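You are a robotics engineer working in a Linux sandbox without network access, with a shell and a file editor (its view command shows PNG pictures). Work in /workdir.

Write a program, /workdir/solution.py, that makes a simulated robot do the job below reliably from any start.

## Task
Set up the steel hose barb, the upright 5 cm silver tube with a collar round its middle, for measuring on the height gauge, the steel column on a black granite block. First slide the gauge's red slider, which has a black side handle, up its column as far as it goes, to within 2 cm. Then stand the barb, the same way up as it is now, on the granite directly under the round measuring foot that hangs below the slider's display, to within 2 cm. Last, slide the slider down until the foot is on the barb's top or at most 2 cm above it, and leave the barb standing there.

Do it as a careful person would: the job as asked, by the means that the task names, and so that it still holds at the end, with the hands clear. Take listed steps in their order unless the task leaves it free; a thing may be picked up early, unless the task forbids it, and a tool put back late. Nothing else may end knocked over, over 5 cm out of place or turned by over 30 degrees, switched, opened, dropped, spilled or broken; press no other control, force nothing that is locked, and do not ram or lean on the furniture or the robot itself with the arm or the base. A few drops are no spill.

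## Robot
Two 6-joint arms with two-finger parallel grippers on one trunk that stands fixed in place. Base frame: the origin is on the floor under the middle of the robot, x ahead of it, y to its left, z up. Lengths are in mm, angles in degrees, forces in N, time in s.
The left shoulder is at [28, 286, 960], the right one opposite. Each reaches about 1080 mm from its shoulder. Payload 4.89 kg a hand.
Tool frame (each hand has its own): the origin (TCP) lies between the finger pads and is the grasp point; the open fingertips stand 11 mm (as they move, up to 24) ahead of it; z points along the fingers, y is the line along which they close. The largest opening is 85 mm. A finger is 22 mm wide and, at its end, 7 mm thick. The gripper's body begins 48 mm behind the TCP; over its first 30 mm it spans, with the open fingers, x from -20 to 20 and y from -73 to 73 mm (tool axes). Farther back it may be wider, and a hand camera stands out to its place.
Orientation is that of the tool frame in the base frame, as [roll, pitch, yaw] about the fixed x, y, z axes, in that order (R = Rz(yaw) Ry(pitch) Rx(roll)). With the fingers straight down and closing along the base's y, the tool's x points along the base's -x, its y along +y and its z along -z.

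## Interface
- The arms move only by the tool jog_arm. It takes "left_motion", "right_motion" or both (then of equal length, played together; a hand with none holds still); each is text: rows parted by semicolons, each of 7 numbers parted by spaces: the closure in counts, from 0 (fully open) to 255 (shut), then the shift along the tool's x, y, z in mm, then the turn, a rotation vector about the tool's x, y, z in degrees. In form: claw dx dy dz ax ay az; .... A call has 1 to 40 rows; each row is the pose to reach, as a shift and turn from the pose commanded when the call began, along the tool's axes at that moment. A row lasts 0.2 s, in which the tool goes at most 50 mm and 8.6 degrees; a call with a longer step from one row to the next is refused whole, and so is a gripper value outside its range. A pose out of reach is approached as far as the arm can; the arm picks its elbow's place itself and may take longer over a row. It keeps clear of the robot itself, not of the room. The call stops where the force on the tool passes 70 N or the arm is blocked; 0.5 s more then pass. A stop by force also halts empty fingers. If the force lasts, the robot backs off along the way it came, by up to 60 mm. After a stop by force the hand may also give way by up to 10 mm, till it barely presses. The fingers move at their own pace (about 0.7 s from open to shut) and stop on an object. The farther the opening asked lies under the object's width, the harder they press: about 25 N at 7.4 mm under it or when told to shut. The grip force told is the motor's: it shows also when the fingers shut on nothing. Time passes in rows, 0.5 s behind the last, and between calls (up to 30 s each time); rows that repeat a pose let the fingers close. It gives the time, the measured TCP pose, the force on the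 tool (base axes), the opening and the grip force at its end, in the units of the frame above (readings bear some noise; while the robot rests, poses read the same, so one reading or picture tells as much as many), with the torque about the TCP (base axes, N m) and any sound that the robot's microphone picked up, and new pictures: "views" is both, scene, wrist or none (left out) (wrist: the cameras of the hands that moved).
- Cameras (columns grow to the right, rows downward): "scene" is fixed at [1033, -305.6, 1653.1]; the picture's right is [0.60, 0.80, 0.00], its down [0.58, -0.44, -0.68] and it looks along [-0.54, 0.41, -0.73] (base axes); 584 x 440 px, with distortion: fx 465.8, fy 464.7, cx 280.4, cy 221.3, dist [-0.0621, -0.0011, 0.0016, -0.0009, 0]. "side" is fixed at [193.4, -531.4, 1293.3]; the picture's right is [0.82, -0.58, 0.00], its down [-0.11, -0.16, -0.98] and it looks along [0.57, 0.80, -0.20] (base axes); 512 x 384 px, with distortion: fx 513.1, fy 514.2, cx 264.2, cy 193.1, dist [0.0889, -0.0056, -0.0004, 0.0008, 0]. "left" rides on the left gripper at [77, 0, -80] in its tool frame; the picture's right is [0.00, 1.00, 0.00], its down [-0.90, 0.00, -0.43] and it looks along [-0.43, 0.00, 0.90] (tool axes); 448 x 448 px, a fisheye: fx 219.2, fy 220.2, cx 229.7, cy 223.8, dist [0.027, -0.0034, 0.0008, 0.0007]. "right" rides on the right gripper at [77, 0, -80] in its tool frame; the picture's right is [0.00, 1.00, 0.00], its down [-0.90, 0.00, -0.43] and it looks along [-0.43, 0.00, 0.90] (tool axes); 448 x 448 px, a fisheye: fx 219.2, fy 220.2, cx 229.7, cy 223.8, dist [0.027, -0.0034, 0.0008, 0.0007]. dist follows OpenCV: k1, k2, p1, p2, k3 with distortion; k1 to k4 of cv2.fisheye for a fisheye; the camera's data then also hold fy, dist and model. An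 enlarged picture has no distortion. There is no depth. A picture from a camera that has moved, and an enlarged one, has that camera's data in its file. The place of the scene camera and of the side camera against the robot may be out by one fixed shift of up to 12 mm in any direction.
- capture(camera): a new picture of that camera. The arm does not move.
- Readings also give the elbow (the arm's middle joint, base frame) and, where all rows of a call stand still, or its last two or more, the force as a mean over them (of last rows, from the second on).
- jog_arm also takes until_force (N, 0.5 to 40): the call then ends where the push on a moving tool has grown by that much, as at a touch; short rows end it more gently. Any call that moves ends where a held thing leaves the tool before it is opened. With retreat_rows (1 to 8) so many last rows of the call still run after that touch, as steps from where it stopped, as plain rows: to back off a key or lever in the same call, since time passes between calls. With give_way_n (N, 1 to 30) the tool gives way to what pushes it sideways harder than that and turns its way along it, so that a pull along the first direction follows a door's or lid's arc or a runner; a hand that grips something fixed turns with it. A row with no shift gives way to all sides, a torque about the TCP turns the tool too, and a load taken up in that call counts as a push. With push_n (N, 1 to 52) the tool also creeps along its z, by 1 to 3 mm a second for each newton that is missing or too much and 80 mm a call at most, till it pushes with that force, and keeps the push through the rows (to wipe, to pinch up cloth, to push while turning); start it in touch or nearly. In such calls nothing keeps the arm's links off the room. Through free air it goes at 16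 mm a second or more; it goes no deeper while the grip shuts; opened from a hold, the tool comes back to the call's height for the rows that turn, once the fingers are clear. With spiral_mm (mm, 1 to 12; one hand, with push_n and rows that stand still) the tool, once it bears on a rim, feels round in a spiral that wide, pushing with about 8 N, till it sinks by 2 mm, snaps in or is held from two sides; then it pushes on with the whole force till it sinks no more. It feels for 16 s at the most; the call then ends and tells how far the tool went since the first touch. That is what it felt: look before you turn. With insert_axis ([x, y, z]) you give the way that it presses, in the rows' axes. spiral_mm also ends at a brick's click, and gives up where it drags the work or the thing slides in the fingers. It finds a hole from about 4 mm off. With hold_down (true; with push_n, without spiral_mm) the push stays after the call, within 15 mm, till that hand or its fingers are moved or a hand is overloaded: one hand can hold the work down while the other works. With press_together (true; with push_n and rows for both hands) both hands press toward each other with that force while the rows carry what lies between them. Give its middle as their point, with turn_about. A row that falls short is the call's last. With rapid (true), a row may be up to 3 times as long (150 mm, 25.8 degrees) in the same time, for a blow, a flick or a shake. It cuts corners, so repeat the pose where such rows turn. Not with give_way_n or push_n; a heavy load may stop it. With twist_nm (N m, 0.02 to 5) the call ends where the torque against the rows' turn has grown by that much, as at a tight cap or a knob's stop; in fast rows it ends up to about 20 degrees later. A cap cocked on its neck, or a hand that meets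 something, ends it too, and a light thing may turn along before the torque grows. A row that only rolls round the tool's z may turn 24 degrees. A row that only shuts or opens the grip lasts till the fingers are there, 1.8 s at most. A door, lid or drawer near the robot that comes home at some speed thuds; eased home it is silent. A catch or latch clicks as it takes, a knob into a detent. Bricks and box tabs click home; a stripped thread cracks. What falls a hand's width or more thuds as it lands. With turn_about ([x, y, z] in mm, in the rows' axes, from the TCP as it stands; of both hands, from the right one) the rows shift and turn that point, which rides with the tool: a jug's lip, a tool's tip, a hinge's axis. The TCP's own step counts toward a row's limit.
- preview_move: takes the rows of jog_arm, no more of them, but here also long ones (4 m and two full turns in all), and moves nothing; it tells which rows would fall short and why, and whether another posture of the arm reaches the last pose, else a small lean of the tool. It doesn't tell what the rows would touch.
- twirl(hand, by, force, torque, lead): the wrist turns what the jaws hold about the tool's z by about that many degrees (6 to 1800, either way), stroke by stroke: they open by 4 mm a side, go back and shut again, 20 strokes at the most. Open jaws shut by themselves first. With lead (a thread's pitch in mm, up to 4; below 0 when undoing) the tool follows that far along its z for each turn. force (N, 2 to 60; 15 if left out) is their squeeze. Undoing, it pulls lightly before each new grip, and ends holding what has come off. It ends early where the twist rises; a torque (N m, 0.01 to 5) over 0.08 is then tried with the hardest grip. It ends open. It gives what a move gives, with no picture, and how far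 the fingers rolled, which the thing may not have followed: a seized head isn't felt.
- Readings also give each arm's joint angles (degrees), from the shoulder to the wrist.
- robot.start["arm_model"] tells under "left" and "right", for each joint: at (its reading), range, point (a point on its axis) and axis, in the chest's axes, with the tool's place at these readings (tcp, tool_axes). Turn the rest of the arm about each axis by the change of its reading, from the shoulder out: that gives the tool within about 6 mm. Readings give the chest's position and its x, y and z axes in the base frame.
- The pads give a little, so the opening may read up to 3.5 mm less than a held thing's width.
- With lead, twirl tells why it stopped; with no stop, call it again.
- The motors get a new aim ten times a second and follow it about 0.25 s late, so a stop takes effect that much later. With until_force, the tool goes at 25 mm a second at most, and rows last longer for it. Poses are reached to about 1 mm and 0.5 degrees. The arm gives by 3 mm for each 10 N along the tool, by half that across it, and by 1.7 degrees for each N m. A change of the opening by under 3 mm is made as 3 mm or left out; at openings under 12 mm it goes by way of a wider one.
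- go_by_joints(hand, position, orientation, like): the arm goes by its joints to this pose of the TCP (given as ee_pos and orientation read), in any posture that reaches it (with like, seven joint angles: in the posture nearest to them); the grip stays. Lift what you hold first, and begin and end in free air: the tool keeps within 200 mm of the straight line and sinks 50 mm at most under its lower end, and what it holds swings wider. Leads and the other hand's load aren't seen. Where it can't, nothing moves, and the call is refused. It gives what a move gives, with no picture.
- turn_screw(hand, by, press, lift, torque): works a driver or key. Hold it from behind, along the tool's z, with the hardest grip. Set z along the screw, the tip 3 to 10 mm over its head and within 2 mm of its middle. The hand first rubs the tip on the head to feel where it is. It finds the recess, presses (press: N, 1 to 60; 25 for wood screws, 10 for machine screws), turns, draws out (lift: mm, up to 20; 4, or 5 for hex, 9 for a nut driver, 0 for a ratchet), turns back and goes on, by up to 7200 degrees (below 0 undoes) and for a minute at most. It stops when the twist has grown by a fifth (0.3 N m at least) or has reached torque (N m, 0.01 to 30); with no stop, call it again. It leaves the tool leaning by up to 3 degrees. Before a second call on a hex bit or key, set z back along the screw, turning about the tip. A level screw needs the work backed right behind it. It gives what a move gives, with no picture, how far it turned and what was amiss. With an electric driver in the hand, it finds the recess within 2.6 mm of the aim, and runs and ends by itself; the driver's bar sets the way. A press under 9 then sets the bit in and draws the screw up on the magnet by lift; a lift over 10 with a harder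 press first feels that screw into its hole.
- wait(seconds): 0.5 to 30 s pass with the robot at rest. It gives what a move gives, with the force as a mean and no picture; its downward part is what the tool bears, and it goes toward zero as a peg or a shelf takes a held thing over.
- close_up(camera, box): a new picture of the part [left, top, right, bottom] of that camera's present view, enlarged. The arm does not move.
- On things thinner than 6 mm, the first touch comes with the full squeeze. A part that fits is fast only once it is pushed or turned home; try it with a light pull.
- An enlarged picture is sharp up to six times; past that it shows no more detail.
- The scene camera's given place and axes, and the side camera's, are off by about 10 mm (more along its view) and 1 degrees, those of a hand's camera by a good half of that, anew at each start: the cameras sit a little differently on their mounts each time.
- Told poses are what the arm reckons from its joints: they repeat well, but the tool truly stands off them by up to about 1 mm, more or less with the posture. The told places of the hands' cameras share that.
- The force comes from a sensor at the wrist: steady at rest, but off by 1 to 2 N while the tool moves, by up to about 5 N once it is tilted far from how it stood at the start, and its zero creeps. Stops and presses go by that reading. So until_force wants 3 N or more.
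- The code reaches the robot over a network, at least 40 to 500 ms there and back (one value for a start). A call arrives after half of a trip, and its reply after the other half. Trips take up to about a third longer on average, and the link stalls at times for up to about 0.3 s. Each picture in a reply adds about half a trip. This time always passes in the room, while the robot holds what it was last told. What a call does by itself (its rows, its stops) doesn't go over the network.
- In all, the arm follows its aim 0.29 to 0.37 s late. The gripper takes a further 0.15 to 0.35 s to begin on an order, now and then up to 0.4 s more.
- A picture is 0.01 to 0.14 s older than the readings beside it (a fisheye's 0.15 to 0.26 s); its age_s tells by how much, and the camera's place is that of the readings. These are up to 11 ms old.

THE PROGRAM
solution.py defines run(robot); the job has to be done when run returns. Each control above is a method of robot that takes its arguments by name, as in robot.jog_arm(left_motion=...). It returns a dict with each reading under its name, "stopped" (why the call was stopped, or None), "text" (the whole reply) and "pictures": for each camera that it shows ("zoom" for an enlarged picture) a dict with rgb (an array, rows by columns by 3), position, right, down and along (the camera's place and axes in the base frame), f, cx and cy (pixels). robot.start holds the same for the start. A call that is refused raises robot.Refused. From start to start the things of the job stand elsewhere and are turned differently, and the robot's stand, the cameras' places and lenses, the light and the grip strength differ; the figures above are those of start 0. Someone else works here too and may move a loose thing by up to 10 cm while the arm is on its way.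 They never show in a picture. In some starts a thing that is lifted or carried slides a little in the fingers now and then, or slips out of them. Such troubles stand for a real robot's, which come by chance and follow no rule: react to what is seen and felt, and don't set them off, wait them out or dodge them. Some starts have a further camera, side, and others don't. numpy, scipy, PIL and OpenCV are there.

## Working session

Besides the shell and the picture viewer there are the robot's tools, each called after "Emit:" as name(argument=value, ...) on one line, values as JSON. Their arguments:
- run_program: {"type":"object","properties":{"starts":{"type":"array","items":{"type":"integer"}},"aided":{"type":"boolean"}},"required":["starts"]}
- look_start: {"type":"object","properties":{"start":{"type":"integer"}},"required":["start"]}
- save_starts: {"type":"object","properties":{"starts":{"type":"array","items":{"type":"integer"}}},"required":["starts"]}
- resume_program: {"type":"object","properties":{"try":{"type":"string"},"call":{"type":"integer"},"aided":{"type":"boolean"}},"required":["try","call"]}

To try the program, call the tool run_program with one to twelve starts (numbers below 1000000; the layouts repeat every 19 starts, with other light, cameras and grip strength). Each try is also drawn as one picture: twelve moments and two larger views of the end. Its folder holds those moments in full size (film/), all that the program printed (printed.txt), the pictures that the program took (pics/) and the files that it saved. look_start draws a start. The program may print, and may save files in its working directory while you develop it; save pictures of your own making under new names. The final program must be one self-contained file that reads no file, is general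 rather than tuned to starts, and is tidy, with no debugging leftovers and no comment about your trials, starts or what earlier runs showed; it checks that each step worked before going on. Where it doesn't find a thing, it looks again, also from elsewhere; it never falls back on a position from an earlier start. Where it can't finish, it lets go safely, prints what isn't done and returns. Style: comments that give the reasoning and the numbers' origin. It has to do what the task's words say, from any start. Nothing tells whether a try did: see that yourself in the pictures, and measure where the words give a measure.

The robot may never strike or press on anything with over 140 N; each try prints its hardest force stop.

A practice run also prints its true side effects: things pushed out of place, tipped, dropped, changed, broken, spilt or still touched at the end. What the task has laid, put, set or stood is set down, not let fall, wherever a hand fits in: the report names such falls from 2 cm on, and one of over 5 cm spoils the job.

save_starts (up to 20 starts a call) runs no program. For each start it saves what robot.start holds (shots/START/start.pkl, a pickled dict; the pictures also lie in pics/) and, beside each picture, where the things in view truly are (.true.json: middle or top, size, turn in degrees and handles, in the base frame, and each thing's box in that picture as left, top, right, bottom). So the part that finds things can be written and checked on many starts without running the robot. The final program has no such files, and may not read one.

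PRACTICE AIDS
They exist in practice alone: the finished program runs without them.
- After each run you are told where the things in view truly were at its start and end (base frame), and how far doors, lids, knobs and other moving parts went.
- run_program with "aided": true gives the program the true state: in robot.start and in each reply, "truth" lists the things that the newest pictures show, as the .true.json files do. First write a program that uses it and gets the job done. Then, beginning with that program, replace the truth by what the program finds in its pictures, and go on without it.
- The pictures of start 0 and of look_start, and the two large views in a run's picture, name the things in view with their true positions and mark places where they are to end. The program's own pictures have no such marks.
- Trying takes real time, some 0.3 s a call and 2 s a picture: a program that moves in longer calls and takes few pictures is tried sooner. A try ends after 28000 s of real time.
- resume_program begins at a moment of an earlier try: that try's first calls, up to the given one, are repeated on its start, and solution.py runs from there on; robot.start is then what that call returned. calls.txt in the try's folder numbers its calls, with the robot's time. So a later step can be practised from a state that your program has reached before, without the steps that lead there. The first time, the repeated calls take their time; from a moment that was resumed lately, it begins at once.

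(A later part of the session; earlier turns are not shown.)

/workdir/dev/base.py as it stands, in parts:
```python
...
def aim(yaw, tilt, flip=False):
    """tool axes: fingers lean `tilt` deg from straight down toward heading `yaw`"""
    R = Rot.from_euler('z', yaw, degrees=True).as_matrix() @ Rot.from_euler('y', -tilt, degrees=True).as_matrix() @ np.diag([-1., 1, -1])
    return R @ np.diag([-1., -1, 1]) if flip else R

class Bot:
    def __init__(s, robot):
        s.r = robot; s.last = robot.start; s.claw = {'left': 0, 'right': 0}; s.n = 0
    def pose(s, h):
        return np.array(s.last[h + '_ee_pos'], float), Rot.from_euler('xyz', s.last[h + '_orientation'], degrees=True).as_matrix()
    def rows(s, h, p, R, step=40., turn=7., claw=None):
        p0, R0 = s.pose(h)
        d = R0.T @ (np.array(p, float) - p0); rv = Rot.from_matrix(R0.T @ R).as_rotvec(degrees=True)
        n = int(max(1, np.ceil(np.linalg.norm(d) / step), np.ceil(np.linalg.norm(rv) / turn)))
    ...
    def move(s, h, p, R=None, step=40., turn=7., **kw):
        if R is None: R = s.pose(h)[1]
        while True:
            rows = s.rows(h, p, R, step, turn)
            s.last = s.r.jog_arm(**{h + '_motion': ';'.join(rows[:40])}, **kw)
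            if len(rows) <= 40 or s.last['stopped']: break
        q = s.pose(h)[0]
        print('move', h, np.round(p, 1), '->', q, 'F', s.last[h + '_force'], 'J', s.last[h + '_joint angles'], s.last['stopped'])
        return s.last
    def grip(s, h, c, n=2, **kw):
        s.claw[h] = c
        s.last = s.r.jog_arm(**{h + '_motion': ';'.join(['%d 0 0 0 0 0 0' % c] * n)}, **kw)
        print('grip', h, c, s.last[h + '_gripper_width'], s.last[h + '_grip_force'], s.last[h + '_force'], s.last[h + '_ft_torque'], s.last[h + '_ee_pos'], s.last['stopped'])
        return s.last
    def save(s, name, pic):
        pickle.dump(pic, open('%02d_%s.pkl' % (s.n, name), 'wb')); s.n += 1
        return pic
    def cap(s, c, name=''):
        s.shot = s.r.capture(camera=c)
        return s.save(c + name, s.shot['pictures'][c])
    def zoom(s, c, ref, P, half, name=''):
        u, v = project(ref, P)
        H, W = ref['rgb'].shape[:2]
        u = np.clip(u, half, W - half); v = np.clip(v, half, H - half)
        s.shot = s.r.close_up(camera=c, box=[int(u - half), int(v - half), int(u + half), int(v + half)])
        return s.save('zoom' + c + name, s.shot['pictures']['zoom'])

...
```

View /workdir/pics/m1.png

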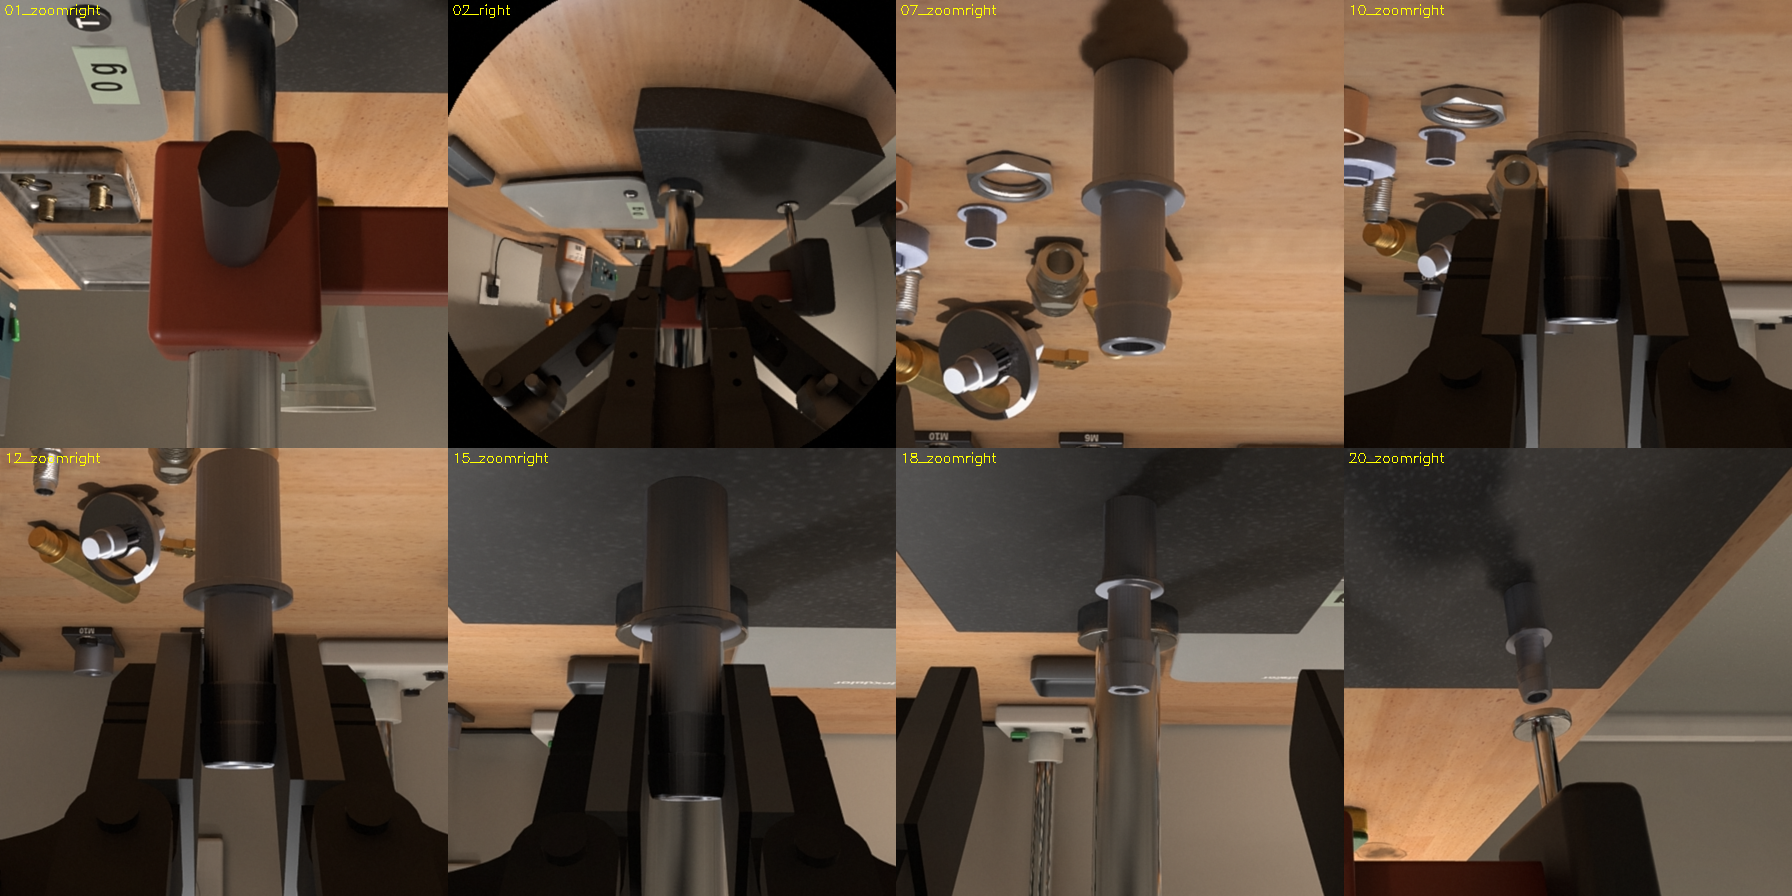

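View /workdir/runs/004_start0/film.png

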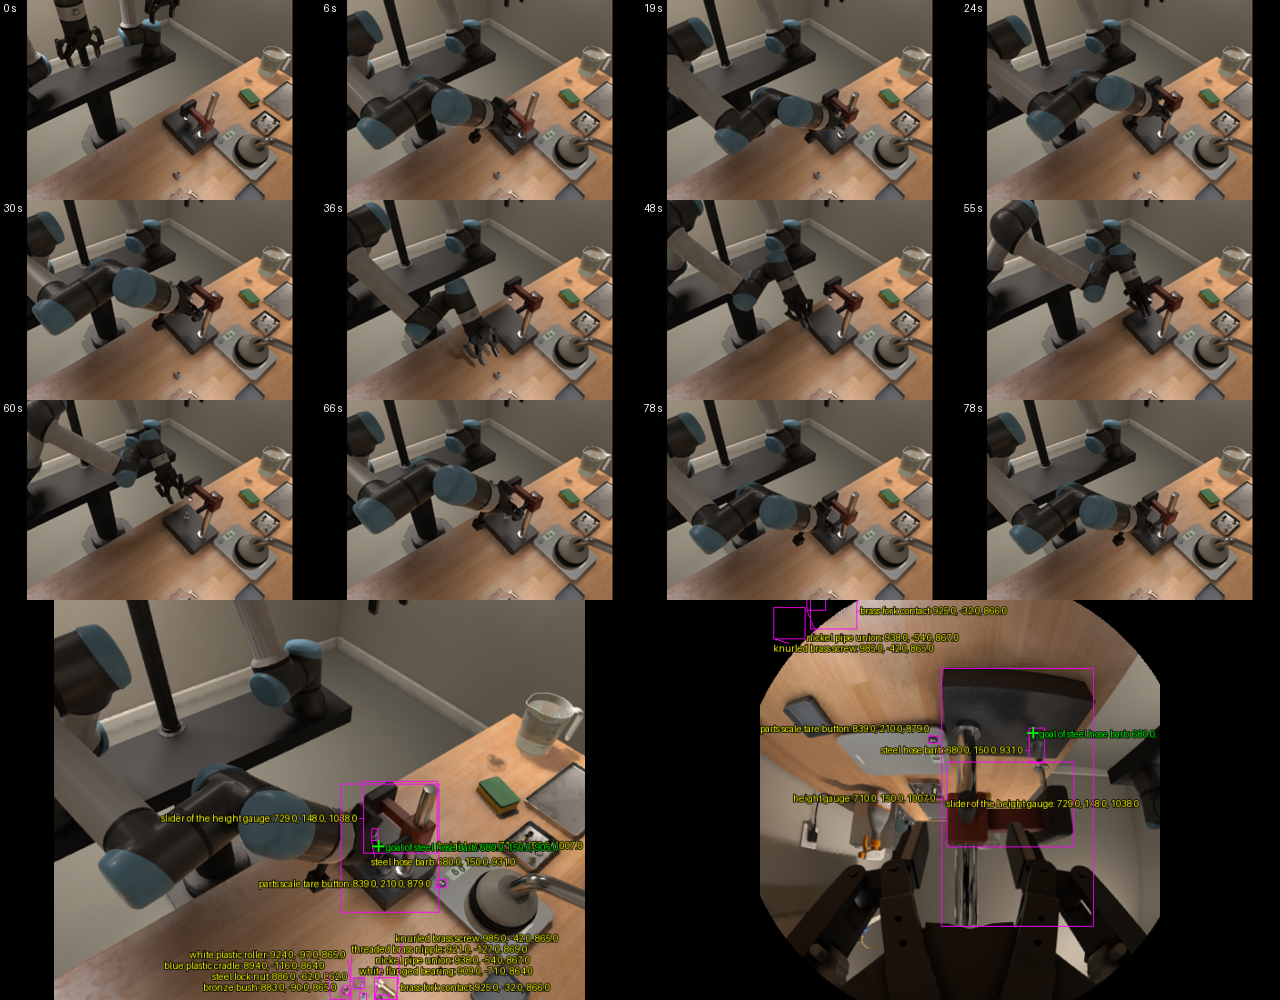

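```bash
cd /workdir; python3 - <<'E'
s=open('dev/base.py').read()
s=s.replace("print('move'","log('move'").replace("print('grip'","log('grip'")
s=s.replace("class Bot:","def log(*a):\n    open('log.txt','a').write(' '.join(map(str,a))+'\\n')\n\nclass Bot:")
s=s.replace("def save(s, name, pic):\n","def save(s, name, pic):\n        h = 'left' if 'left' in name else 'right'\n        pic = dict(pic, tool=s.pose(h), opening=s.last[h+'_gripper_width'], truth=s.shot.get('truth'))\n")
open('dev/base.py','w').write(s)
E
cat dev/base.py > solution.py; cat >> solution.py <<'E'

def truth(rep, name):
    for t in rep.get('truth', []) if isinstance(rep.get('truth'), list) else rep['truth']['things']:
        if t['name'].startswith(name): return t

def run(robot):
    b = Bot(robot); H='right'
    goal = np.array(truth(robot.start,'granite')['top']); hd = np.array(truth(robot.start,'slider')['handles'][0])
    barb = np.array(truth(robot.start,'steel hose')['centre']); barb[2] = 860
    def see(name):
        p = b.cap(H, name); t = truth(b.shot,'steel hose')
        log(name, b.last['time'], t and (t['centre'], t['tilt'], t['yaw']), 'rel', t and (np.array(t['centre'])-b.pose(H)[0]).round(1), b.last[H+'_gripper_width'], truth(b.shot,'slider')['now'], truth(b.shot,'granite')['top'])
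        return p, t
    b.move('left', [400,420,1270])
    b.move(H, [480,-120,1200], aim(0,25))
    p,t = see('survey')
    for x in (590, 800):
        for y in (-380,-150,80):
            b.zoom(H, p, [x,y,885], 70, 'tile')
    b.move(H, goal+[-120,-130,200], aim(40,25))
    p,t = see('g1'); b.zoom(H, p, goal+[40,0,30], 110, 'g1')
    R = aim(90,45); z = R[:,2]
    g = hd + [0,-5,0]
    b.move(H, g - 110*z, R)
    p,t = see('g2'); b.zoom(H, p, hd+[-20,50,-20], 120, 'g2')
    b.grip(H, 100)
    b.move(H, g, R, step=15)
    b.grip(H, 255, 3)
    b.move(H, g+[0,0,110], R, step=10)
    b.move(H, g+[0,0,140], R, step=3, until_force=8)
    top = b.pose(H)[0]
    b.grip(H, 0, 3)
    b.move(H, top - 110*z, R, step=20)
    p,t = see('g3'); b.zoom(H, p, hd+[-20,50,40], 120, 'g3')
    R0 = aim(0,45); z0 = R0[:,2]
    b.move(H, barb + [-60,0,170], R0)
    p,t = see('b1'); barb = np.array(t['centre']); barb[2] = 860
    b.zoom(H, p, barb+[0,0,25], 45, 'b1')
    b.move(H, barb + [-50,0,90], R0)
    p,t = see('b2'); barb = np.array(t['centre']); barb[2] = 860
    b.zoom(H, p, barb+[0,0,25], 110, 'b2')
    off = np.array([-9,0,52.])
    b.move(H, barb + off, R0, step=15)
    p,t = see('b3')
    b.grip(H, 255, 3)
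    p,t = see('held'); b.zoom(H, p, barb+[0,0,30], 70, 'held')
    b.move(H, barb + off + [0,0,60], R0, step=15)
    p,t = see('lift')
    b.move(H, [goal[0]-9, goal[1]-110, goal[2]+52+15], R0, step=25)
    p,t = see('carry')
    b.move(H, goal + off + [0,0,15], R0, step=25)
    p,t = see('over'); b.zoom(H, p, goal+[0,0,40], 70, 'over')
    b.move(H, goal + off + [0,0,-5], R0, step=1.5, until_force=3)
    p,t = see('down')
    b.grip(H, 100, 3)
    b.move(H, goal + off + [-70,0,30], R0, step=15)
    p,t = see('placed'); b.zoom(H, p, goal+[0,0,40], 60, 'placed')
    b.move(H, goal + [-100,-200,140], R0)
    b.move(H, top - 70*z, R)
    b.move(H, top, R, step=15)
    b.grip(H, 255, 3)
    b.move(H, top-[0,0,81], R, step=8)
    b.grip(H, 0, 3)
    b.move(H, top-[0,0,81] - 110*z, R, step=20)
    p,t = see('end'); b.zoom(H, p, goal+[0,0,50], 45, 'end')
E
```

```text
(no output)
```

Emit:
run_program(starts=[1,2,3,4,5,6,7,8,9,10], aided=true)

```text
start 1: the program ran to its end; ended at 67 s after 57 calls; force stops 0; side effects: sample barb tipped; picture: runs/005_start1/film.png
truly, at the start (base frame, mm): slider of the height gauge middle [729.0, 148.0, 989.0], slid to 13.9 (shut 140.0, open 0.0); steel hose barb middle [884.0, -173.0, 886.0], turned -32.0 degrees; granite under the gauge's foot top [680.0, 150.0, 905.0], turned -90.0 degrees; on key of the height gauge middle [664.0, 150.0, 973.0], slid to -0.0 (shut 0.0, open 2.0)
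truly, at the end (base frame, mm): slider of the height gauge middle [729.0, 148.0, 1036.0], slid to 60.2 (shut 140.0, open 0.0); steel hose barb middle [850.0, -175.0, 869.0], turned -96.0 degrees; granite under the gauge's foot top [680.0, 150.0, 905.0], turned -90.0 degrees; on key of the height gauge middle [664.0, 150.0, 1019.0], slid to -0.0 (shut 0.0, open 2.0); height gauge middle [710.0, 150.0, 1007.0], turned -90.0 degrees; steel lock nut middle [886.0, -62.0, 862.0], turned -179.0 degrees; bronze bush middle [883.0, -90.0, 865.0], turned -90.0 degrees; brass fork contact middle [925.0, -32.0, 866.0], turned -166.0 degrees; white flanged bearing middle [909.0, -71.0, 864.0], turned -90.0 degrees; nickel pipe union middle [938.0, -54.0, 867.0], turned 173.0 degrees; blue plastic cradle middle [894.0, -116.0, 864.0], turned -113.0 degrees; white plastic roller middle [924.0, -97.0, 865.0], turned -68.0 degrees; parts scale tare button middle [839.0, 210.0, 879.0], slid to -0.0 (shut 0.0, open 2.0); threaded brass nipple middle [921.0, -127.0, 869.0], turned 178.0 degrees; threaded nickel sleeve middle [953.0, -98.0, 867.0], turned -174.0 degrees; knurled brass screw middle [985.0, -42.0, 865.0], turned -168.0 degrees
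truly, parts that move: slider of the height gauge slides from 140 (shut) to 0 (open) mm: 13.9 at the start, 13.8 to 140 on the way, 60.2 at the end; on key of the height gauge slides from 0 (shut) to 2 (open) mm: -0 at the start, -0 to -0 on the way, -0 at the end; parts scale tare button slides from 0 (shut) to 2 (open) mm: -0 at the start, -0 to -0 on the way, -0 at the end; arm of the inspection lamp turns from 0 (shut) to 70 (open) degrees: 0 at the start, 0 to 0 on the way, 0 at the end

start 2: the program ran to its end; ended at 76 s after 57 calls; force stops 0; side effects: sample barb tipped; picture: runs/005_start2/film.png
truly, at the start (base frame, mm): slider of the height gauge middle [679.0, 148.0, 989.0], slid to 13.9 (shut 140.0, open 0.0); steel hose barb middle [699.0, -373.0, 886.0], turned 58.0 degrees; granite under the gauge's foot top [630.0, 150.0, 905.0], turned -90.0 degrees; on key of the height gauge middle [614.0, 150.0, 973.0], slid to -0.0 (shut 0.0, open 2.0); height gauge middle [660.0, 150.0, 1007.0], turned -90.0 degrees
truly, at the end (base frame, mm): slider of the height gauge middle [679.0, 148.0, 1034.0], slid to 59.0 (shut 140.0, open 0.0); steel hose barb middle [590.0, -46.0, 869.0], turned -66.0 degrees; granite under the gauge's foot top [630.0, 150.0, 905.0], turned -90.0 degrees; on key of the height gauge middle [614.0, 150.0, 1018.0], slid to -0.0 (shut 0.0, open 2.0); height gauge middle [660.0, 150.0, 1007.0], turned -90.0 degrees; steel lock nut middle [836.0, -62.0, 862.0], turned -179.0 degrees; bronze bush middle [833.0, -90.0, 865.0], turned -90.0 degrees; brass fork contact middle [875.0, -32.0, 866.0], turned -166.0 degrees; white flanged bearing middle [859.0, -71.0, 864.0], turned -90.0 degrees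; nickel pipe union middle [888.0, -54.0, 867.0], turned 173.0 degrees; blue plastic cradle middle [844.0, -116.0, 864.0], turned -113.0 degrees; white plastic roller middle [874.0, -97.0, 865.0], turned -68.0 degrees; parts scale tare button middle [789.0, 210.0, 879.0], slid to -0.0 (shut 0.0, open 2.0); threaded brass nipple middle [871.0, -127.0, 869.0], turned 178.0 degrees; threaded nickel sleeve middle [903.0, -98.0, 867.0], turned -174.0 degrees; knurled brass screw middle [935.0, -42.0, 865.0], turned -168.0 degrees
truly, parts that move: slider of the height gauge slides from 140 (shut) to 0 (open) mm: 13.9 at the start, 13.8 to 140 on the way, 59 at the end; on key of the height gauge slides from 0 (shut) to 2 (open) mm: -0 at the start, -0 to -0 on the way, -0 at the end; parts scale tare button slides from 0 (shut) to 2 (open) mm: -0 at the start, -0 to -0 on the way, -0 at the end; arm of the inspection lamp turns from 0 (shut) to 70 (open) degrees: 0 at the start, 0 to 0 on the way, 0 at the end

start 3: the program ran to its end; ended at 77 s after 57 calls; force stops 0; side effects: none; picture: runs/005_start3/film.png
truly, at the start (base frame, mm): slider of the height gauge middle [679.0, 148.0, 989.0], slid to 13.9 (shut 140.0, open 0.0); steel hose barb middle [683.0, -233.0, 886.0], turned -31.0 degrees; granite under the gauge's foot top [630.0, 150.0, 905.0], turned -90.0 degrees; on key of the height gauge middle [614.0, 150.0, 973.0], slid to -0.0 (shut 0.0, open 2.0)
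truly, at the end (base frame, mm): slider of the height gauge middle [679.0, 148.0, 1037.0], slid to 61.3 (shut 140.0, open 0.0); steel hose barb middle [630.0, 151.0, 931.0], turned -32.0 degrees; granite under the gauge's foot top [630.0, 150.0, 905.0], turned -90.0 degrees; on key of the height gauge middle [614.0, 150.0, 1020.0], slid to -0.0 (shut 0.0, open 2.0); height gauge middle [660.0, 150.0, 1007.0], turned -90.0 degrees; steel lock nut middle [836.0, -62.0, 862.0], turned -179.0 degrees; bronze bush middle [833.0, -90.0, 865.0], turned -90.0 degrees; brass fork contact middle [875.0, -32.0, 866.0], turned -166.0 degrees; white flanged bearing middle [859.0, -71.0, 864.0], turned -90.0 degrees; nickel pipe union middle [888.0, -54.0, 867.0], turned 173.0 degrees; blue plastic cradle middle [844.0, -116.0, 864.0], turned -113.0 degrees; white plastic roller middle [874.0, -97.0, 865.0], turned -68.0 degrees; parts scale tare button middle [789.0, 210.0, 879.0], slid to -0.0 (shut 0.0, open 2.0); threaded brass nipple middle [871.0, -127.0, 869.0], turned 178.0 degrees; threaded nickel sleeve middle [903.0, -98.0, 867.0], turned -174.0 degrees; knurled brass screw middle [935.0, -42.0, 865.0], turned -168.0 degrees
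truly, parts that move: slider of the height gauge slides from 140 (shut) to 0 (open) mm: 13.9 at the start, 13.8 to 140 on the way, 61.3 at the end; on key of the height gauge slides from 0 (shut) to 2 (open) mm: -0 at the start, -0 to -0 on the way, -0 at the end; parts scale tare button slides from 0 (shut) to 2 (open) mm: -0 at the start, -0 to -0 on the way, -0 at the end; arm of the inspection lamp turns from 0 (shut) to 70 (open) degrees: 0 at the start, 0 to 0 on the way, 0 at the end

start 4: the program ran to its end; ended at 69 s after 57 calls; force stops 0; side effects: none; picture: runs/005_start4/film.png
truly, at the start (base frame, mm): slider of the height gauge middle [729.0, 198.0, 989.0], slid to 13.9 (shut 140.0, open 0.0); steel hose barb middle [633.0, -79.0, 886.0], turned 49.0 degrees; granite under the gauge's foot top [680.0, 200.0, 905.0], turned -90.0 degrees
truly, at the end (base frame, mm): slider of the height gauge middle [729.0, 198.0, 1035.0], slid to 60.0 (shut 140.0, open 0.0); steel hose barb middle [680.0, 199.0, 931.0], turned 49.0 degrees; granite under the gauge's foot top [680.0, 200.0, 905.0], turned -90.0 degrees; on key of the height gauge middle [664.0, 200.0, 1019.0], slid to -0.0 (shut 0.0, open 2.0); height gauge middle [710.0, 200.0, 1007.0], turned -90.0 degrees; steel lock nut middle [886.0, -12.0, 862.0], turned -179.0 degrees; bronze bush middle [883.0, -40.0, 865.0], turned -90.0 degrees; brass fork contact middle [925.0, 18.0, 866.0], turned -166.0 degrees; white flanged bearing middle [909.0, -21.0, 864.0], turned -90.0 degrees; nickel pipe union middle [938.0, -4.0, 867.0], turned 173.0 degrees; blue plastic cradle middle [894.0, -66.0, 864.0], turned -113.0 degrees; white plastic roller middle [924.0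, -47.0, 865.0], turned -68.0 degrees; parts scale tare button middle [839.0, 260.0, 879.0], slid to -0.0 (shut 0.0, open 2.0); threaded brass nipple middle [921.0, -77.0, 869.0], turned 178.0 degrees; threaded nickel sleeve middle [953.0, -48.0, 867.0], turned -174.0 degrees; knurled brass screw middle [985.0, 8.0, 865.0], turned -168.0 degrees
truly, parts that move: slider of the height gauge slides from 140 (shut) to 0 (open) mm: 13.9 at the start, 13.8 to 140 on the way, 60 at the end; on key of the height gauge slides from 0 (shut) to 2 (open) mm: -0 at the start, -0 to -0 on the way, -0 at the end; parts scale tare button slides from 0 (shut) to 2 (open) mm: -0 at the start, -0 to -0 on the way, -0 at the end; arm of the inspection lamp turns from 0 (shut) to 70 (open) degrees: 0 at the start, 0 to 0 on the way, 0 at the end

start 5: the program ran to its end; ended at 74 s after 57 calls; force stops 0; side effects: none; picture: runs/005_start5/film.png
truly, at the start (base frame, mm): slider of the height gauge middle [729.0, 148.0, 989.0], slid to 13.9 (shut 140.0, open 0.0); steel hose barb middle [560.0, -95.0, 886.0], turned -78.0 degrees; granite under the gauge's foot top [680.0, 150.0, 905.0], turned -90.0 degrees; on key of the height gauge middle [664.0, 150.0, 973.0], slid to -0.0 (shut 0.0, open 2.0)
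truly, at the end (base frame, mm): slider of the height gauge middle [729.0, 148.0, 1036.0], slid to 60.5 (shut 140.0, open 0.0); steel hose barb middle [680.0, 149.0, 931.0], turned -77.0 degrees; granite under the gauge's foot top [680.0, 150.0, 905.0], turned -90.0 degrees; on key of the height gauge middle [665.0, 150.0, 1019.0], slid to -0.0 (shut 0.0, open 2.0); height gauge middle [710.0, 150.0, 1007.0], turned -90.0 degrees; steel lock nut middle [886.0, -62.0, 862.0], turned -179.0 degrees; bronze bush middle [883.0, -90.0, 865.0], turned -90.0 degrees; brass fork contact middle [925.0, -32.0, 866.0], turned -166.0 degrees; white flanged bearing middle [909.0, -71.0, 864.0], turned -90.0 degrees; nickel pipe union middle [938.0, -54.0, 867.0], turned 173.0 degrees; blue plastic cradle middle [894.0, -116.0, 864.0], turned -113.0 degrees; white plastic roller middle [924.0, -97.0, 865.0], turned -68.0 degrees; parts scale tare button middle [839.0, 210.0, 879.0], slid to -0.0 (shut 0.0, open 2.0); threaded brass nipple middle [921.0, -127.0, 869.0], turned 178.0 degrees; threaded nickel sleeve middle [953.0, -98.0, 867.0], turned -174.0 degrees; knurled brass screw middle [985.0, -42.0, 865.0], turned -168.0 degrees
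truly, parts that move: slider of the height gauge slides from 140 (shut) to 0 (open) mm: 13.9 at the start, 13.8 to 140 on the way, 60.5 at the end; on key of the height gauge slides from 0 (shut) to 2 (open) mm: -0 at the start, -0 to -0 on the way, -0 at the end; parts scale tare button slides from 0 (shut) to 2 (open) mm: -0 at the start, -0 to -0 on the way, -0 at the end; arm of the inspection lamp turns from 0 (shut) to 70 (open) degrees: 0 at the start, 0 to 0 on the way, 0 at the end

start 6: the program ran to its end; ended at 85 s after 57 calls; force stops 0; side effects: none; picture: runs/005_start6/film.png
truly, at the start (base frame, mm): slider of the height gauge middle [679.0, 148.0, 989.0], slid to 13.9 (shut 140.0, open 0.0); steel hose barb middle [529.0, -90.0, 886.0], turned 119.0 degrees; granite under the gauge's foot top [630.0, 150.0, 905.0], turned -90.0 degrees; on key of the height gauge middle [614.0, 150.0, 973.0], slid to -0.0 (shut 0.0, open 2.0); height gauge middle [660.0, 150.0, 1007.0], turned -90.0 degrees
truly, at the end (base frame, mm): slider of the height gauge middle [679.0, 148.0, 1036.0], slid to 60.5 (shut 140.0, open 0.0); steel hose barb middle [630.0, 149.0, 931.0], turned 119.0 degrees; granite under the gauge's foot top [630.0, 150.0, 905.0], turned -90.0 degrees; on key of the height gauge middle [614.0, 150.0, 1019.0], slid to -0.0 (shut 0.0, open 2.0); height gauge middle [660.0, 150.0, 1007.0], turned -90.0 degrees; steel lock nut middle [836.0, -62.0, 862.0], turned -179.0 degrees; bronze bush middle [833.0, -90.0, 865.0], turned -90.0 degrees; brass fork contact middle [875.0, -32.0, 866.0], turned -166.0 degrees; white flanged bearing middle [859.0, -71.0, 864.0], turned -90.0 degrees; nickel pipe union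 middle [888.0, -54.0, 867.0], turned 173.0 degrees; blue plastic cradle middle [844.0, -116.0, 864.0], turned -113.0 degrees; white plastic roller middle [874.0, -97.0, 865.0], turned -68.0 degrees; parts scale tare button middle [789.0, 210.0, 879.0], slid to -0.0 (shut 0.0, open 2.0); threaded brass nipple middle [871.0, -127.0, 869.0], turned 178.0 degrees; threaded nickel sleeve middle [903.0, -98.0, 867.0], turned -174.0 degrees; knurled brass screw middle [935.0, -42.0, 865.0], turned -168.0 degrees
truly, parts that move: slider of the height gauge slides from 140 (shut) to 0 (open) mm: 13.9 at the start, 13.8 to 140 on the way, 60.5 at the end; on key of the height gauge slides from 0 (shut) to 2 (open) mm: -0 at the start, -0 to -0 on the way, -0 at the end; parts scale tare button slides from 0 (shut) to 2 (open) mm: -0 at the start, -0 to -0 on the way, -0 at the end; arm of the inspection lamp turns from 0 (shut) to 70 (open) degrees: 0 at the start, 0 to 0 on the way, 0 at the end

start 7: the program ran to its end; ended at 73 s after 57 calls; force stops 0; side effects: none; picture: runs/005_start7/film.png
truly, at the start (base frame, mm): slider of the height gauge middle [729.0, 98.0, 989.0], slid to 13.9 (shut 140.0, open 0.0); steel hose barb middle [572.0, -237.0, 886.0], turned -83.0 degrees; granite under the gauge's foot top [680.0, 100.0, 905.0], turned -90.0 degrees; on key of the height gauge middle [664.0, 100.0, 973.0], slid to -0.0 (shut 0.0, open 2.0); height gauge middle [710.0, 100.0, 1007.0], turned -90.0 degrees
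truly, at the end (base frame, mm): slider of the height gauge middle [729.0, 98.0, 1035.0], slid to 59.7 (shut 140.0, open 0.0); steel hose barb middle [680.0, 100.0, 931.0], turned -83.0 degrees; granite under the gauge's foot top [680.0, 100.0, 905.0], turned -90.0 degrees; on key of the height gauge middle [664.0, 100.0, 1019.0], slid to -0.0 (shut 0.0, open 2.0); height gauge middle [710.0, 100.0, 1007.0], turned -90.0 degrees; steel lock nut middle [886.0, -112.0, 862.0], turned -179.0 degrees; brass fork contact middle [925.0, -82.0, 866.0], turned -166.0 degrees; white flanged bearing middle [909.0, -121.0, 864.0], turned -90.0 degrees; nickel pipe union middle [938.0, -104.0, 867.0], turned 173.0 degrees; blue plastic cradle middle [894.0, -166.0, 864.0], turned -113.0 degrees; white plastic roller middle [924.0, -147.0, 865.0], turned -68.0 degrees; parts scale tare button middle [839.0, 160.0, 879.0], slid to -0.0 (shut 0.0, open 2.0); threaded brass nipple middle [921.0, -177.0, 869.0], turned 178.0 degrees; knurled brass screw middle [985.0, -92.0, 865.0], turned -168.0 degrees; steel cam spindle middle [995.0, -127.0, 875.0], turned 35.0 degrees; arm of the inspection lamp middle [1075.0, -57.0, 1321.0], turned to 0.0 degrees (shut 0.0, open 70.0)
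truly, parts that move: slider of the height gauge slides from 140 (shut) to 0 (open) mm: 13.9 at the start, 13.7 to 140 on the way, 59.7 at the end; on key of the height gauge slides from 0 (shut) to 2 (open) mm: -0 at the start, -0 to -0 on the way, -0 at the end; parts scale tare button slides from 0 (shut) to 2 (open) mm: -0 at the start, -0 to -0 on the way, -0 at the end; arm of the inspection lamp turns from 0 (shut) to 70 (open) degrees: 0 at the start, 0 to 0 on the way, 0 at the end

start 8: the program ran to its end; ended at 75 s after 57 calls; force stops 0; side effects: sample barb tipped; picture: runs/005_start8/film.png
truly, at the start (base frame, mm): slider of the height gauge middle [729.0, 98.0, 989.0], slid to 13.9 (shut 140.0, open 0.0); steel hose barb middle [806.0, -96.0, 886.0], turned 91.0 degrees; granite under the gauge's foot top [680.0, 100.0, 905.0], turned -90.0 degrees
truly, at the end (base frame, mm): slider of the height gauge middle [729.0, 98.0, 1036.0], slid to 60.4 (shut 140.0, open 0.0); steel hose barb middle [735.0, -75.0, 869.0], turned 87.0 degrees; granite under the gauge's foot top [680.0, 100.0, 905.0], turned -90.0 degrees; on key of the height gauge middle [664.0, 100.0, 1019.0], slid to -0.0 (shut 0.0, open 2.0); height gauge middle [710.0, 100.0, 1007.0], turned -90.0 degrees; steel lock nut middle [886.0, -112.0, 862.0], turned -179.0 degrees; bronze bush middle [883.0, -140.0, 865.0], turned -90.0 degrees; brass fork contact middle [925.0, -82.0, 866.0], turned -166.0 degrees; white flanged bearing middle [909.0, -121.0, 864.0], turned -90.0 degrees; nickel pipe union middle [938.0, -104.0, 867.0], turned 173.0 degrees; blue plastic cradle middle [894.0, -166.0, 864.0], turned -113.0 degrees; white plastic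 roller middle [924.0, -147.0, 865.0], turned -68.0 degrees; parts scale tare button middle [839.0, 160.0, 879.0], slid to -0.0 (shut 0.0, open 2.0); threaded brass nipple middle [921.0, -177.0, 869.0], turned 178.0 degrees; threaded nickel sleeve middle [953.0, -148.0, 867.0], turned -174.0 degrees; knurled brass screw middle [985.0, -92.0, 865.0], turned -168.0 degrees
truly, parts that move: slider of the height gauge slides from 140 (shut) to 0 (open) mm: 13.9 at the start, 13.8 to 140 on the way, 60.4 at the end; on key of the height gauge slides from 0 (shut) to 2 (open) mm: -0 at the start, -0 to -0 on the way, -0 at the end; parts scale tare button slides from 0 (shut) to 2 (open) mm: -0 at the start, -0 to -0 on the way, -0 at the end; arm of the inspection lamp turns from 0 (shut) to 70 (open) degrees: 0 at the start, 0 to 0 on the way, 0 at the end

start 9: the program ran to its end; ended at 71 s after 57 calls; force stops 0; side effects: none; picture: runs/005_start9/film.png
truly, at the start (base frame, mm): slider of the height gauge middle [679.0, 198.0, 989.0], slid to 13.9 (shut 140.0, open 0.0); steel hose barb middle [790.0, 30.0, 886.0], turned -30.0 degrees; granite under the gauge's foot top [630.0, 200.0, 905.0], turned -90.0 degrees
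truly, at the end (base frame, mm): slider of the height gauge middle [680.0, 198.0, 1036.0], slid to 60.5 (shut 140.0, open 0.0); steel hose barb middle [630.0, 200.0, 931.0], turned -30.0 degrees; granite under the gauge's foot top [630.0, 200.0, 905.0], turned -90.0 degrees; on key of the height gauge middle [615.0, 200.0, 1019.0], slid to -0.0 (shut 0.0, open 2.0); height gauge middle [660.0, 200.0, 1007.0], turned -90.0 degrees; steel lock nut middle [836.0, -12.0, 862.0], turned -179.0 degrees; brass fork contact middle [875.0, 18.0, 866.0], turned -166.0 degrees; white flanged bearing middle [859.0, -21.0, 864.0], turned -90.0 degrees; nickel pipe union middle [888.0, -4.0, 867.0], turned 173.0 degrees; blue plastic cradle middle [844.0, -66.0, 864.0], turned -113.0 degrees; white plastic roller middle [874.0, -47.0, 865.0], turned -68.0 degrees; parts scale tare button middle [789.0, 260.0, 879.0], slid to -0.0 (shut 0.0, open 2.0); knurled brass screw middle [935.0, 8.0, 865.0], turned -168.0 degrees; steel cam spindle middle [945.0, -27.0, 875.0], turned 35.0 degrees; arm of the inspection lamp middle [1025.0, 43.0, 1321.0], turned to 0.0 degrees (shut 0.0, open 70.0); brass clamp plate middle [988.0, -13.0, 862.0], turned -116.0 degrees
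truly, parts that move: slider of the height gauge slides from 140 (shut) to 0 (open) mm: 13.9 at the start, 13.7 to 140 on the way, 60.5 at the end; on key of the height gauge slides from 0 (shut) to 2 (open) mm: -0 at the start, -0 to -0 on the way, -0 at the end; parts scale tare button slides from 0 (shut) to 2 (open) mm: -0 at the start, -0 to -0 on the way, -0 at the end; arm of the inspection lamp turns from 0 (shut) to 70 (open) degrees: 0 at the start, 0 to 0 on the way, 0 at the end

start 10: the program ran to its end; ended at 87 s after 57 calls; force stops 0; side effects: none; picture: runs/005_start10/film.png
truly, at the start (base frame, mm): slider of the height gauge middle [679.0, 98.0, 989.0], slid to 13.9 (shut 140.0, open 0.0); steel hose barb middle [658.0, -51.0, 886.0], turned 107.0 degrees; granite under the gauge's foot top [630.0, 100.0, 905.0], turned -90.0 degrees; on key of the height gauge middle [614.0, 100.0, 973.0], slid to -0.0 (shut 0.0, open 2.0)
truly, at the end (base frame, mm): slider of the height gauge middle [679.0, 98.0, 1037.0], slid to 61.7 (shut 140.0, open 0.0); steel hose barb middle [630.0, 100.0, 931.0], turned 107.0 degrees; granite under the gauge's foot top [630.0, 100.0, 905.0], turned -90.0 degrees; height gauge middle [660.0, 100.0, 1007.0], turned -90.0 degrees; steel lock nut middle [836.0, -112.0, 862.0], turned -179.0 degrees; brass fork contact middle [875.0, -82.0, 866.0], turned -166.0 degrees; nickel pipe union middle [888.0, -104.0, 867.0], turned 173.0 degrees; parts scale tare button middle [789.0, 160.0, 879.0], slid to -0.0 (shut 0.0, open 2.0); knurled brass screw middle [935.0, -92.0, 865.0], turned -168.0 degrees; steel cam spindle middle [945.0, -127.0, 875.0], turned 35.0 degrees; arm of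 the inspection lamp middle [1025.0, -57.0, 1321.0], turned to 0.0 degrees (shut 0.0, open 70.0); brass clamp plate middle [988.0, -113.0, 862.0], turned -116.0 degrees; parts scale middle [875.0, 215.0, 869.0], turned -90.0 degrees; brass spacer rod middle [1001.0, -151.0, 867.0], turned -158.0 degrees; grey counting tray middle [1010.0, 75.0, 869.0], turned -90.0 degrees; brass nozzle middle [848.0, -391.0, 871.0], turned 164.0 degrees
truly, parts that move: slider of the height gauge slides from 140 (shut) to 0 (open) mm: 13.9 at the start, 13.7 to 140 on the way, 61.7 at the end; on key of the height gauge slides from 0 (shut) to 2 (open) mm: -0 at the start, -0 to -0 on the way, -0 at the end; parts scale tare button slides from 0 (shut) to 2 (open) mm: -0 at the start, -0 to -0 on the way, -0 at the end; arm of the inspection lamp turns from 0 (shut) to 70 (open) degrees: 0 at the start, 0 to 0 on the way, 0 at the end
```

```bash
cd /workdir; for s in 1 2 8; do echo == $s; grep -E "^(b1|b3|held|lift|carry|over|down|placed)|left the|slip|no longer" runs/005_start$s/log.txt | cut -c1-330 | sed 's/140.0 \[.*//'; done; for s in 3 4 5 6 7 9 10; do echo == $s; grep -E "^(survey|b3|over|placed)" runs/005_start$s/log.txt | sed 's/ [0-9.]* \[[0-9., ]*\]$//'; done; grep -h "^grip right 255" runs/005_start*/log.txt | awk '{printf "%s/%s ", $4,$5}'
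```

```text
== 1
b1 29.1 ([884.0, -173.0, 886.0], 0, -32.0) rel [ 6.100e+01 -1.000e-01 -1.442e+02] 85.1 
b3 32.4 ([884.0, -173.0, 886.0], 0, -32.0) rel [  9.3   0.2 -26.3] 85.1 
held 34.6 ([884.0, -173.0, 886.0], 0, -32.0) rel [  9.3   0.3 -26.1] 12.8 
move right [ 875. -173.  972.] -> [ 875.6 -173.   972.1] F [2.1, -0.7, 0.7] J [9.8, 40.4, 0.0, 82.1, 166.9, 96.8, 7.1] stopped in row 4 (right hand): the held thing left the tool; the commanded pose is now the measured one
lift 36.6 ([850.0, -175.0, 869.0], 97, -96.0) rel [ -25.6   -2.  -103.1] 0.0 
carry 39.9 ([850.0, -175.0, 869.0], 97, -96.0) rel [ 179.5 -214.9 -103.2] 0.0 
over 41.7 ([850.0, -175.0, 869.0], 97, -96.0) rel [ 179.  -325.6 -102.2] 0.0 
down 45.3 ([850.0, -175.0, 869.0], 97, -96.0) rel [ 178.4 -324.6  -83.6] 0.0 
placed 49.5 ([850.0, -175.0, 869.0], 97, -96.0) rel [ 248.9 -324.3 -117.3] 52.0 
== 2
b1 32.7 ([699.0, -373.0, 886.0], 0, 58.0) rel [  60.9   -0.9 -144. ] 84.7 
b3 37.1 ([699.0, -373.0, 886.0], 0, 58.0) rel [  9.2   0.1 -26. ] 84.7 
held 39.9 ([699.0, -373.0, 886.0], 0, 58.0) rel [  9.3   0.2 -26.1] 12.9 
lift 42.3 ([699.0, -373.0, 945.0], 1, 58.0) rel [  8.8   0.1 -26.7] 12.9 
move right [621.  40. 972.] -> [631.4 -20.1 972.5] F [-1.8, -0.1, 0.3] J [31.3, 25.6, 0.0, 106.6, 172.4, 111.6, 23.3] stopped in row 15 (right hand): the held thing left the tool; the commanded pose is now the measured one
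carry 46.2 ([590.0, -47.0, 869.0], 97, -65.0) rel [ -41.4  -26.9 -103.5] 0.0 
over 48.8 ([590.0, -46.0, 869.0], 97, -66.0) rel [ -30.4 -195.8 -103.3] 0.0 
down 53.1 ([590.0, -46.0, 869.0], 97, -66.0) rel [ -31.1 -196.   -82.7] 0.0 
placed 57.5 ([590.0, -46.0, 869.0], 97, -66.0) rel [  39.  -195.9 -118.3] 52.2 
== 8
b1 33.5 ([806.0, -96.0, 886.0], 0, 91.0) rel [  59.9    0.4 -144.9] 85.3 
b3 37.9 ([806.0, -96.0, 886.0], 0, 91.0) rel [  9.4   0.  -26.6] 85.3 
held 40.5 ([806.0, -96.0, 886.0], 0, 91.0) rel [  9.5   0.1 -26.5] 12.9 
lift 42.8 ([807.0, -95.0, 941.0], 1, 91.0) rel [  9.7   0.6 -30.8] 12.9 
move right [671. -10. 972.] -> [733.2 -52.3 971.8] F [-1.0, -0.7, -1.9] J [23.8, 32.4, 0.0, 96.4, 171.5, 106.6, 17.1] stopped in row 4 (right hand): the held thing left the tool; the commanded pose is now the measured one
carry 44.7 ([735.0, -75.0, 869.0], 97, 87.0) rel [   1.8  -22.7 -102.8] 0.0 
over 47.2 ([735.0, -75.0, 869.0], 97, 87.0) rel [  64.  -174.2 -102.9] 0.0 
down 51.6 ([735.0, -75.0, 869.0], 97, 87.0) rel [  64.1 -175.3  -82.7] 0.0 
placed 56.0 ([735.0, -75.0, 869.0], 97, 87.0) rel [ 134.  -175.2 -117.7] 51.7 
== 3
survey 3.8 ([683.0, -233.0, 886.0], 0, -31.0) rel [ 202.8 -113.2 -313.9] 85.1
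b3 37.6 ([683.0, -233.0, 886.0], 0, -31.0) rel [  8.7   0.  -26.2] 85.1
over 49.3 ([631.0, 150.0, 946.0], 0, -32.0) rel [  9.2  -0.4 -25.8] 12.8
placed 57.9 ([630.0, 151.0, 931.0], 0, -32.0) rel [ 79.9   0.4 -55.4] 51.5
== 4
survey 3.7 ([633.0, -79.0, 886.0], 0, 49.0) rel [ 153.1   40.7 -314.3] 85.1
b3 34.1 ([633.0, -79.0, 886.0], 0, 49.0) rel [  9.   -0.6 -26.5] 85.1
over 43.4 ([680.0, 199.0, 945.0], 1, 49.0) rel [  8.9  -0.5 -26.6] 12.9
placed 51.4 ([680.0, 199.0, 931.0], 0, 49.0) rel [ 79.3  -1.3 -56.1] 52.0
== 5
survey 3.6 ([560.0, -95.0, 886.0], 0, -78.0) rel [  80.    24.7 -314.2] 85.2
b3 36.5 ([560.0, -95.0, 886.0], 0, -78.0) rel [  8.1  -0.1 -25.5] 85.2
over 47.0 ([677.0, 149.0, 948.0], 6, -78.0) rel [  6.3  -0.5 -24.1] 12.8
placed 55.8 ([680.0, 149.0, 931.0], 0, -77.0) rel [ 78.4  -0.8 -55.7] 51.5
== 6
survey 3.5 ([529.0, -90.0, 886.0], 0, 119.0) rel [  49.3   30.3 -314.5] 85.2
b3 42.0 ([529.0, -90.0, 886.0], 0, 119.0) rel [  8.7  -0.5 -26.2] 85.2
over 53.8 ([630.0, 149.0, 945.0], 1, 119.0) rel [  9.   -0.4 -26.5] 12.8
placed 63.7 ([630.0, 149.0, 931.0], 0, 119.0) rel [ 79.   -0.4 -55.8] 51.6
== 7
survey 4.1 ([572.0, -237.0, 886.0], 0, -83.0) rel [  92.6 -116.4 -314.7] 85.3
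b3 36.0 ([572.0, -237.0, 886.0], 0, -83.0) rel [  8.9   0.5 -25.2] 84.7
over 46.4 ([681.0, 100.0, 947.0], 2, -83.0) rel [  9.3  -0.3 -25.1] 12.9
placed 54.8 ([680.0, 100.0, 931.0], 0, -83.0) rel [ 78.5  -0.4 -55.6] 51.7
== 9
survey 3.7 ([790.0, 30.0, 886.0], 0, -30.0) rel [ 310.4  149.5 -314.3] 85.2
b3 35.3 ([790.0, 30.0, 886.0], 0, -30.0) rel [  8.8  -0.3 -25.8] 85.2
over 44.6 ([629.0, 200.0, 946.0], 1, -30.0) rel [  9.   -0.9 -25.8] 12.8
placed 52.9 ([630.0, 200.0, 931.0], 0, -30.0) rel [ 78.2   0.5 -56.2] 51.6
== 10
survey 4.4 ([658.0, -51.0, 886.0], 0, 107.0) rel [ 178.4   68.9 -313.9] 85.2
b3 44.6 ([658.0, -51.0, 886.0], 0, 107.0) rel [  9.5   0.1 -26.2] 84.8
over 55.6 ([630.0, 100.0, 946.0], 1, 107.0) rel [  9.6  -0.4 -26.1] 12.8
placed 65.5 ([630.0, 100.0, 931.0], 0, 107.0) rel [ 78.9   0.  -55.9] 51.6
15.7/20.8 12.8/21.0 15.7/20.9 15.6/28.0 12.8/27.7 15.6/27.9 15.5/43.2 12.9/42.9 15.5/42.3 15.7/41.0 12.8/40.8 15.7/41.0 15.6/25.2 12.9/24.5 15.6/24.8 15.5/37.9 12.8/37.5 15.5/38.0 15.6/41.9 12.8/41.5 15.6/41.7 15.6/29.7 12.9/29.5 15.6/30.0 15.6/28.5 12.9/28.6 15.6/28.6 15.6/41.8 12.8/41.7 15.6/41.8 
```

```bash
cd /workdir; cp solution.py dev/gather1.py; cat dev/base.py > solution.py; cat >> solution.py <<'E'

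def truth(rep, name):
    for t in rep.get('truth', []) if isinstance(rep.get('truth'), list) else rep['truth']['things']:
        if t['name'].startswith(name): return t

def run(robot):
    b = Bot(robot); H='right'
    goal = np.array(truth(robot.start,'granite')['top'])
    barb = np.array(truth(robot.start,'steel hose')['centre']); barb[2] = 860
    def note(name):
        t = truth(b.last,'steel hose')
        log('N', name, b.last['time'], t and (t['centre'], t['tilt']), 'rel', t and (np.array(t['centre'])-b.pose(H)[0]).round(1).tolist(), b.last[H+'_gripper_width'], b.last['stopped'])
    R0 = aim(0,45)
    b.move(H, barb + [-60,0,170], R0)
    b.move(H, barb + [-50,0,90], R0)
    b.cap(H); barb = np.array(truth(b.shot,'steel hose')['centre']); barb[2] = 860
    off = np.array([-7,0,33.])
    b.move(H, barb + off, R0, step=15)
    b.grip(H, 255, 3); note('held')
    p = b.cap(H,'held'); b.zoom(H, p, barb+[0,0,30], 70, 'held')
    b.move(H, barb + off + [0,0,55], R0, step=15); note('lift')
    a = b.pose(H)[0]; e = np.array([goal[0]-20, goal[1]-140, a[2]])
    for k in range(1,5):
        b.move(H, a+(e-a)*k/4, R0, step=25); note('carry')
        if b.last[H+'_gripper_width']<5: break
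    p = b.cap(H,'carry'); b.zoom(H, p, b.pose(H)[0]-off+[0,0,30], 70, 'carry')
E
```

```text
(no output)
```

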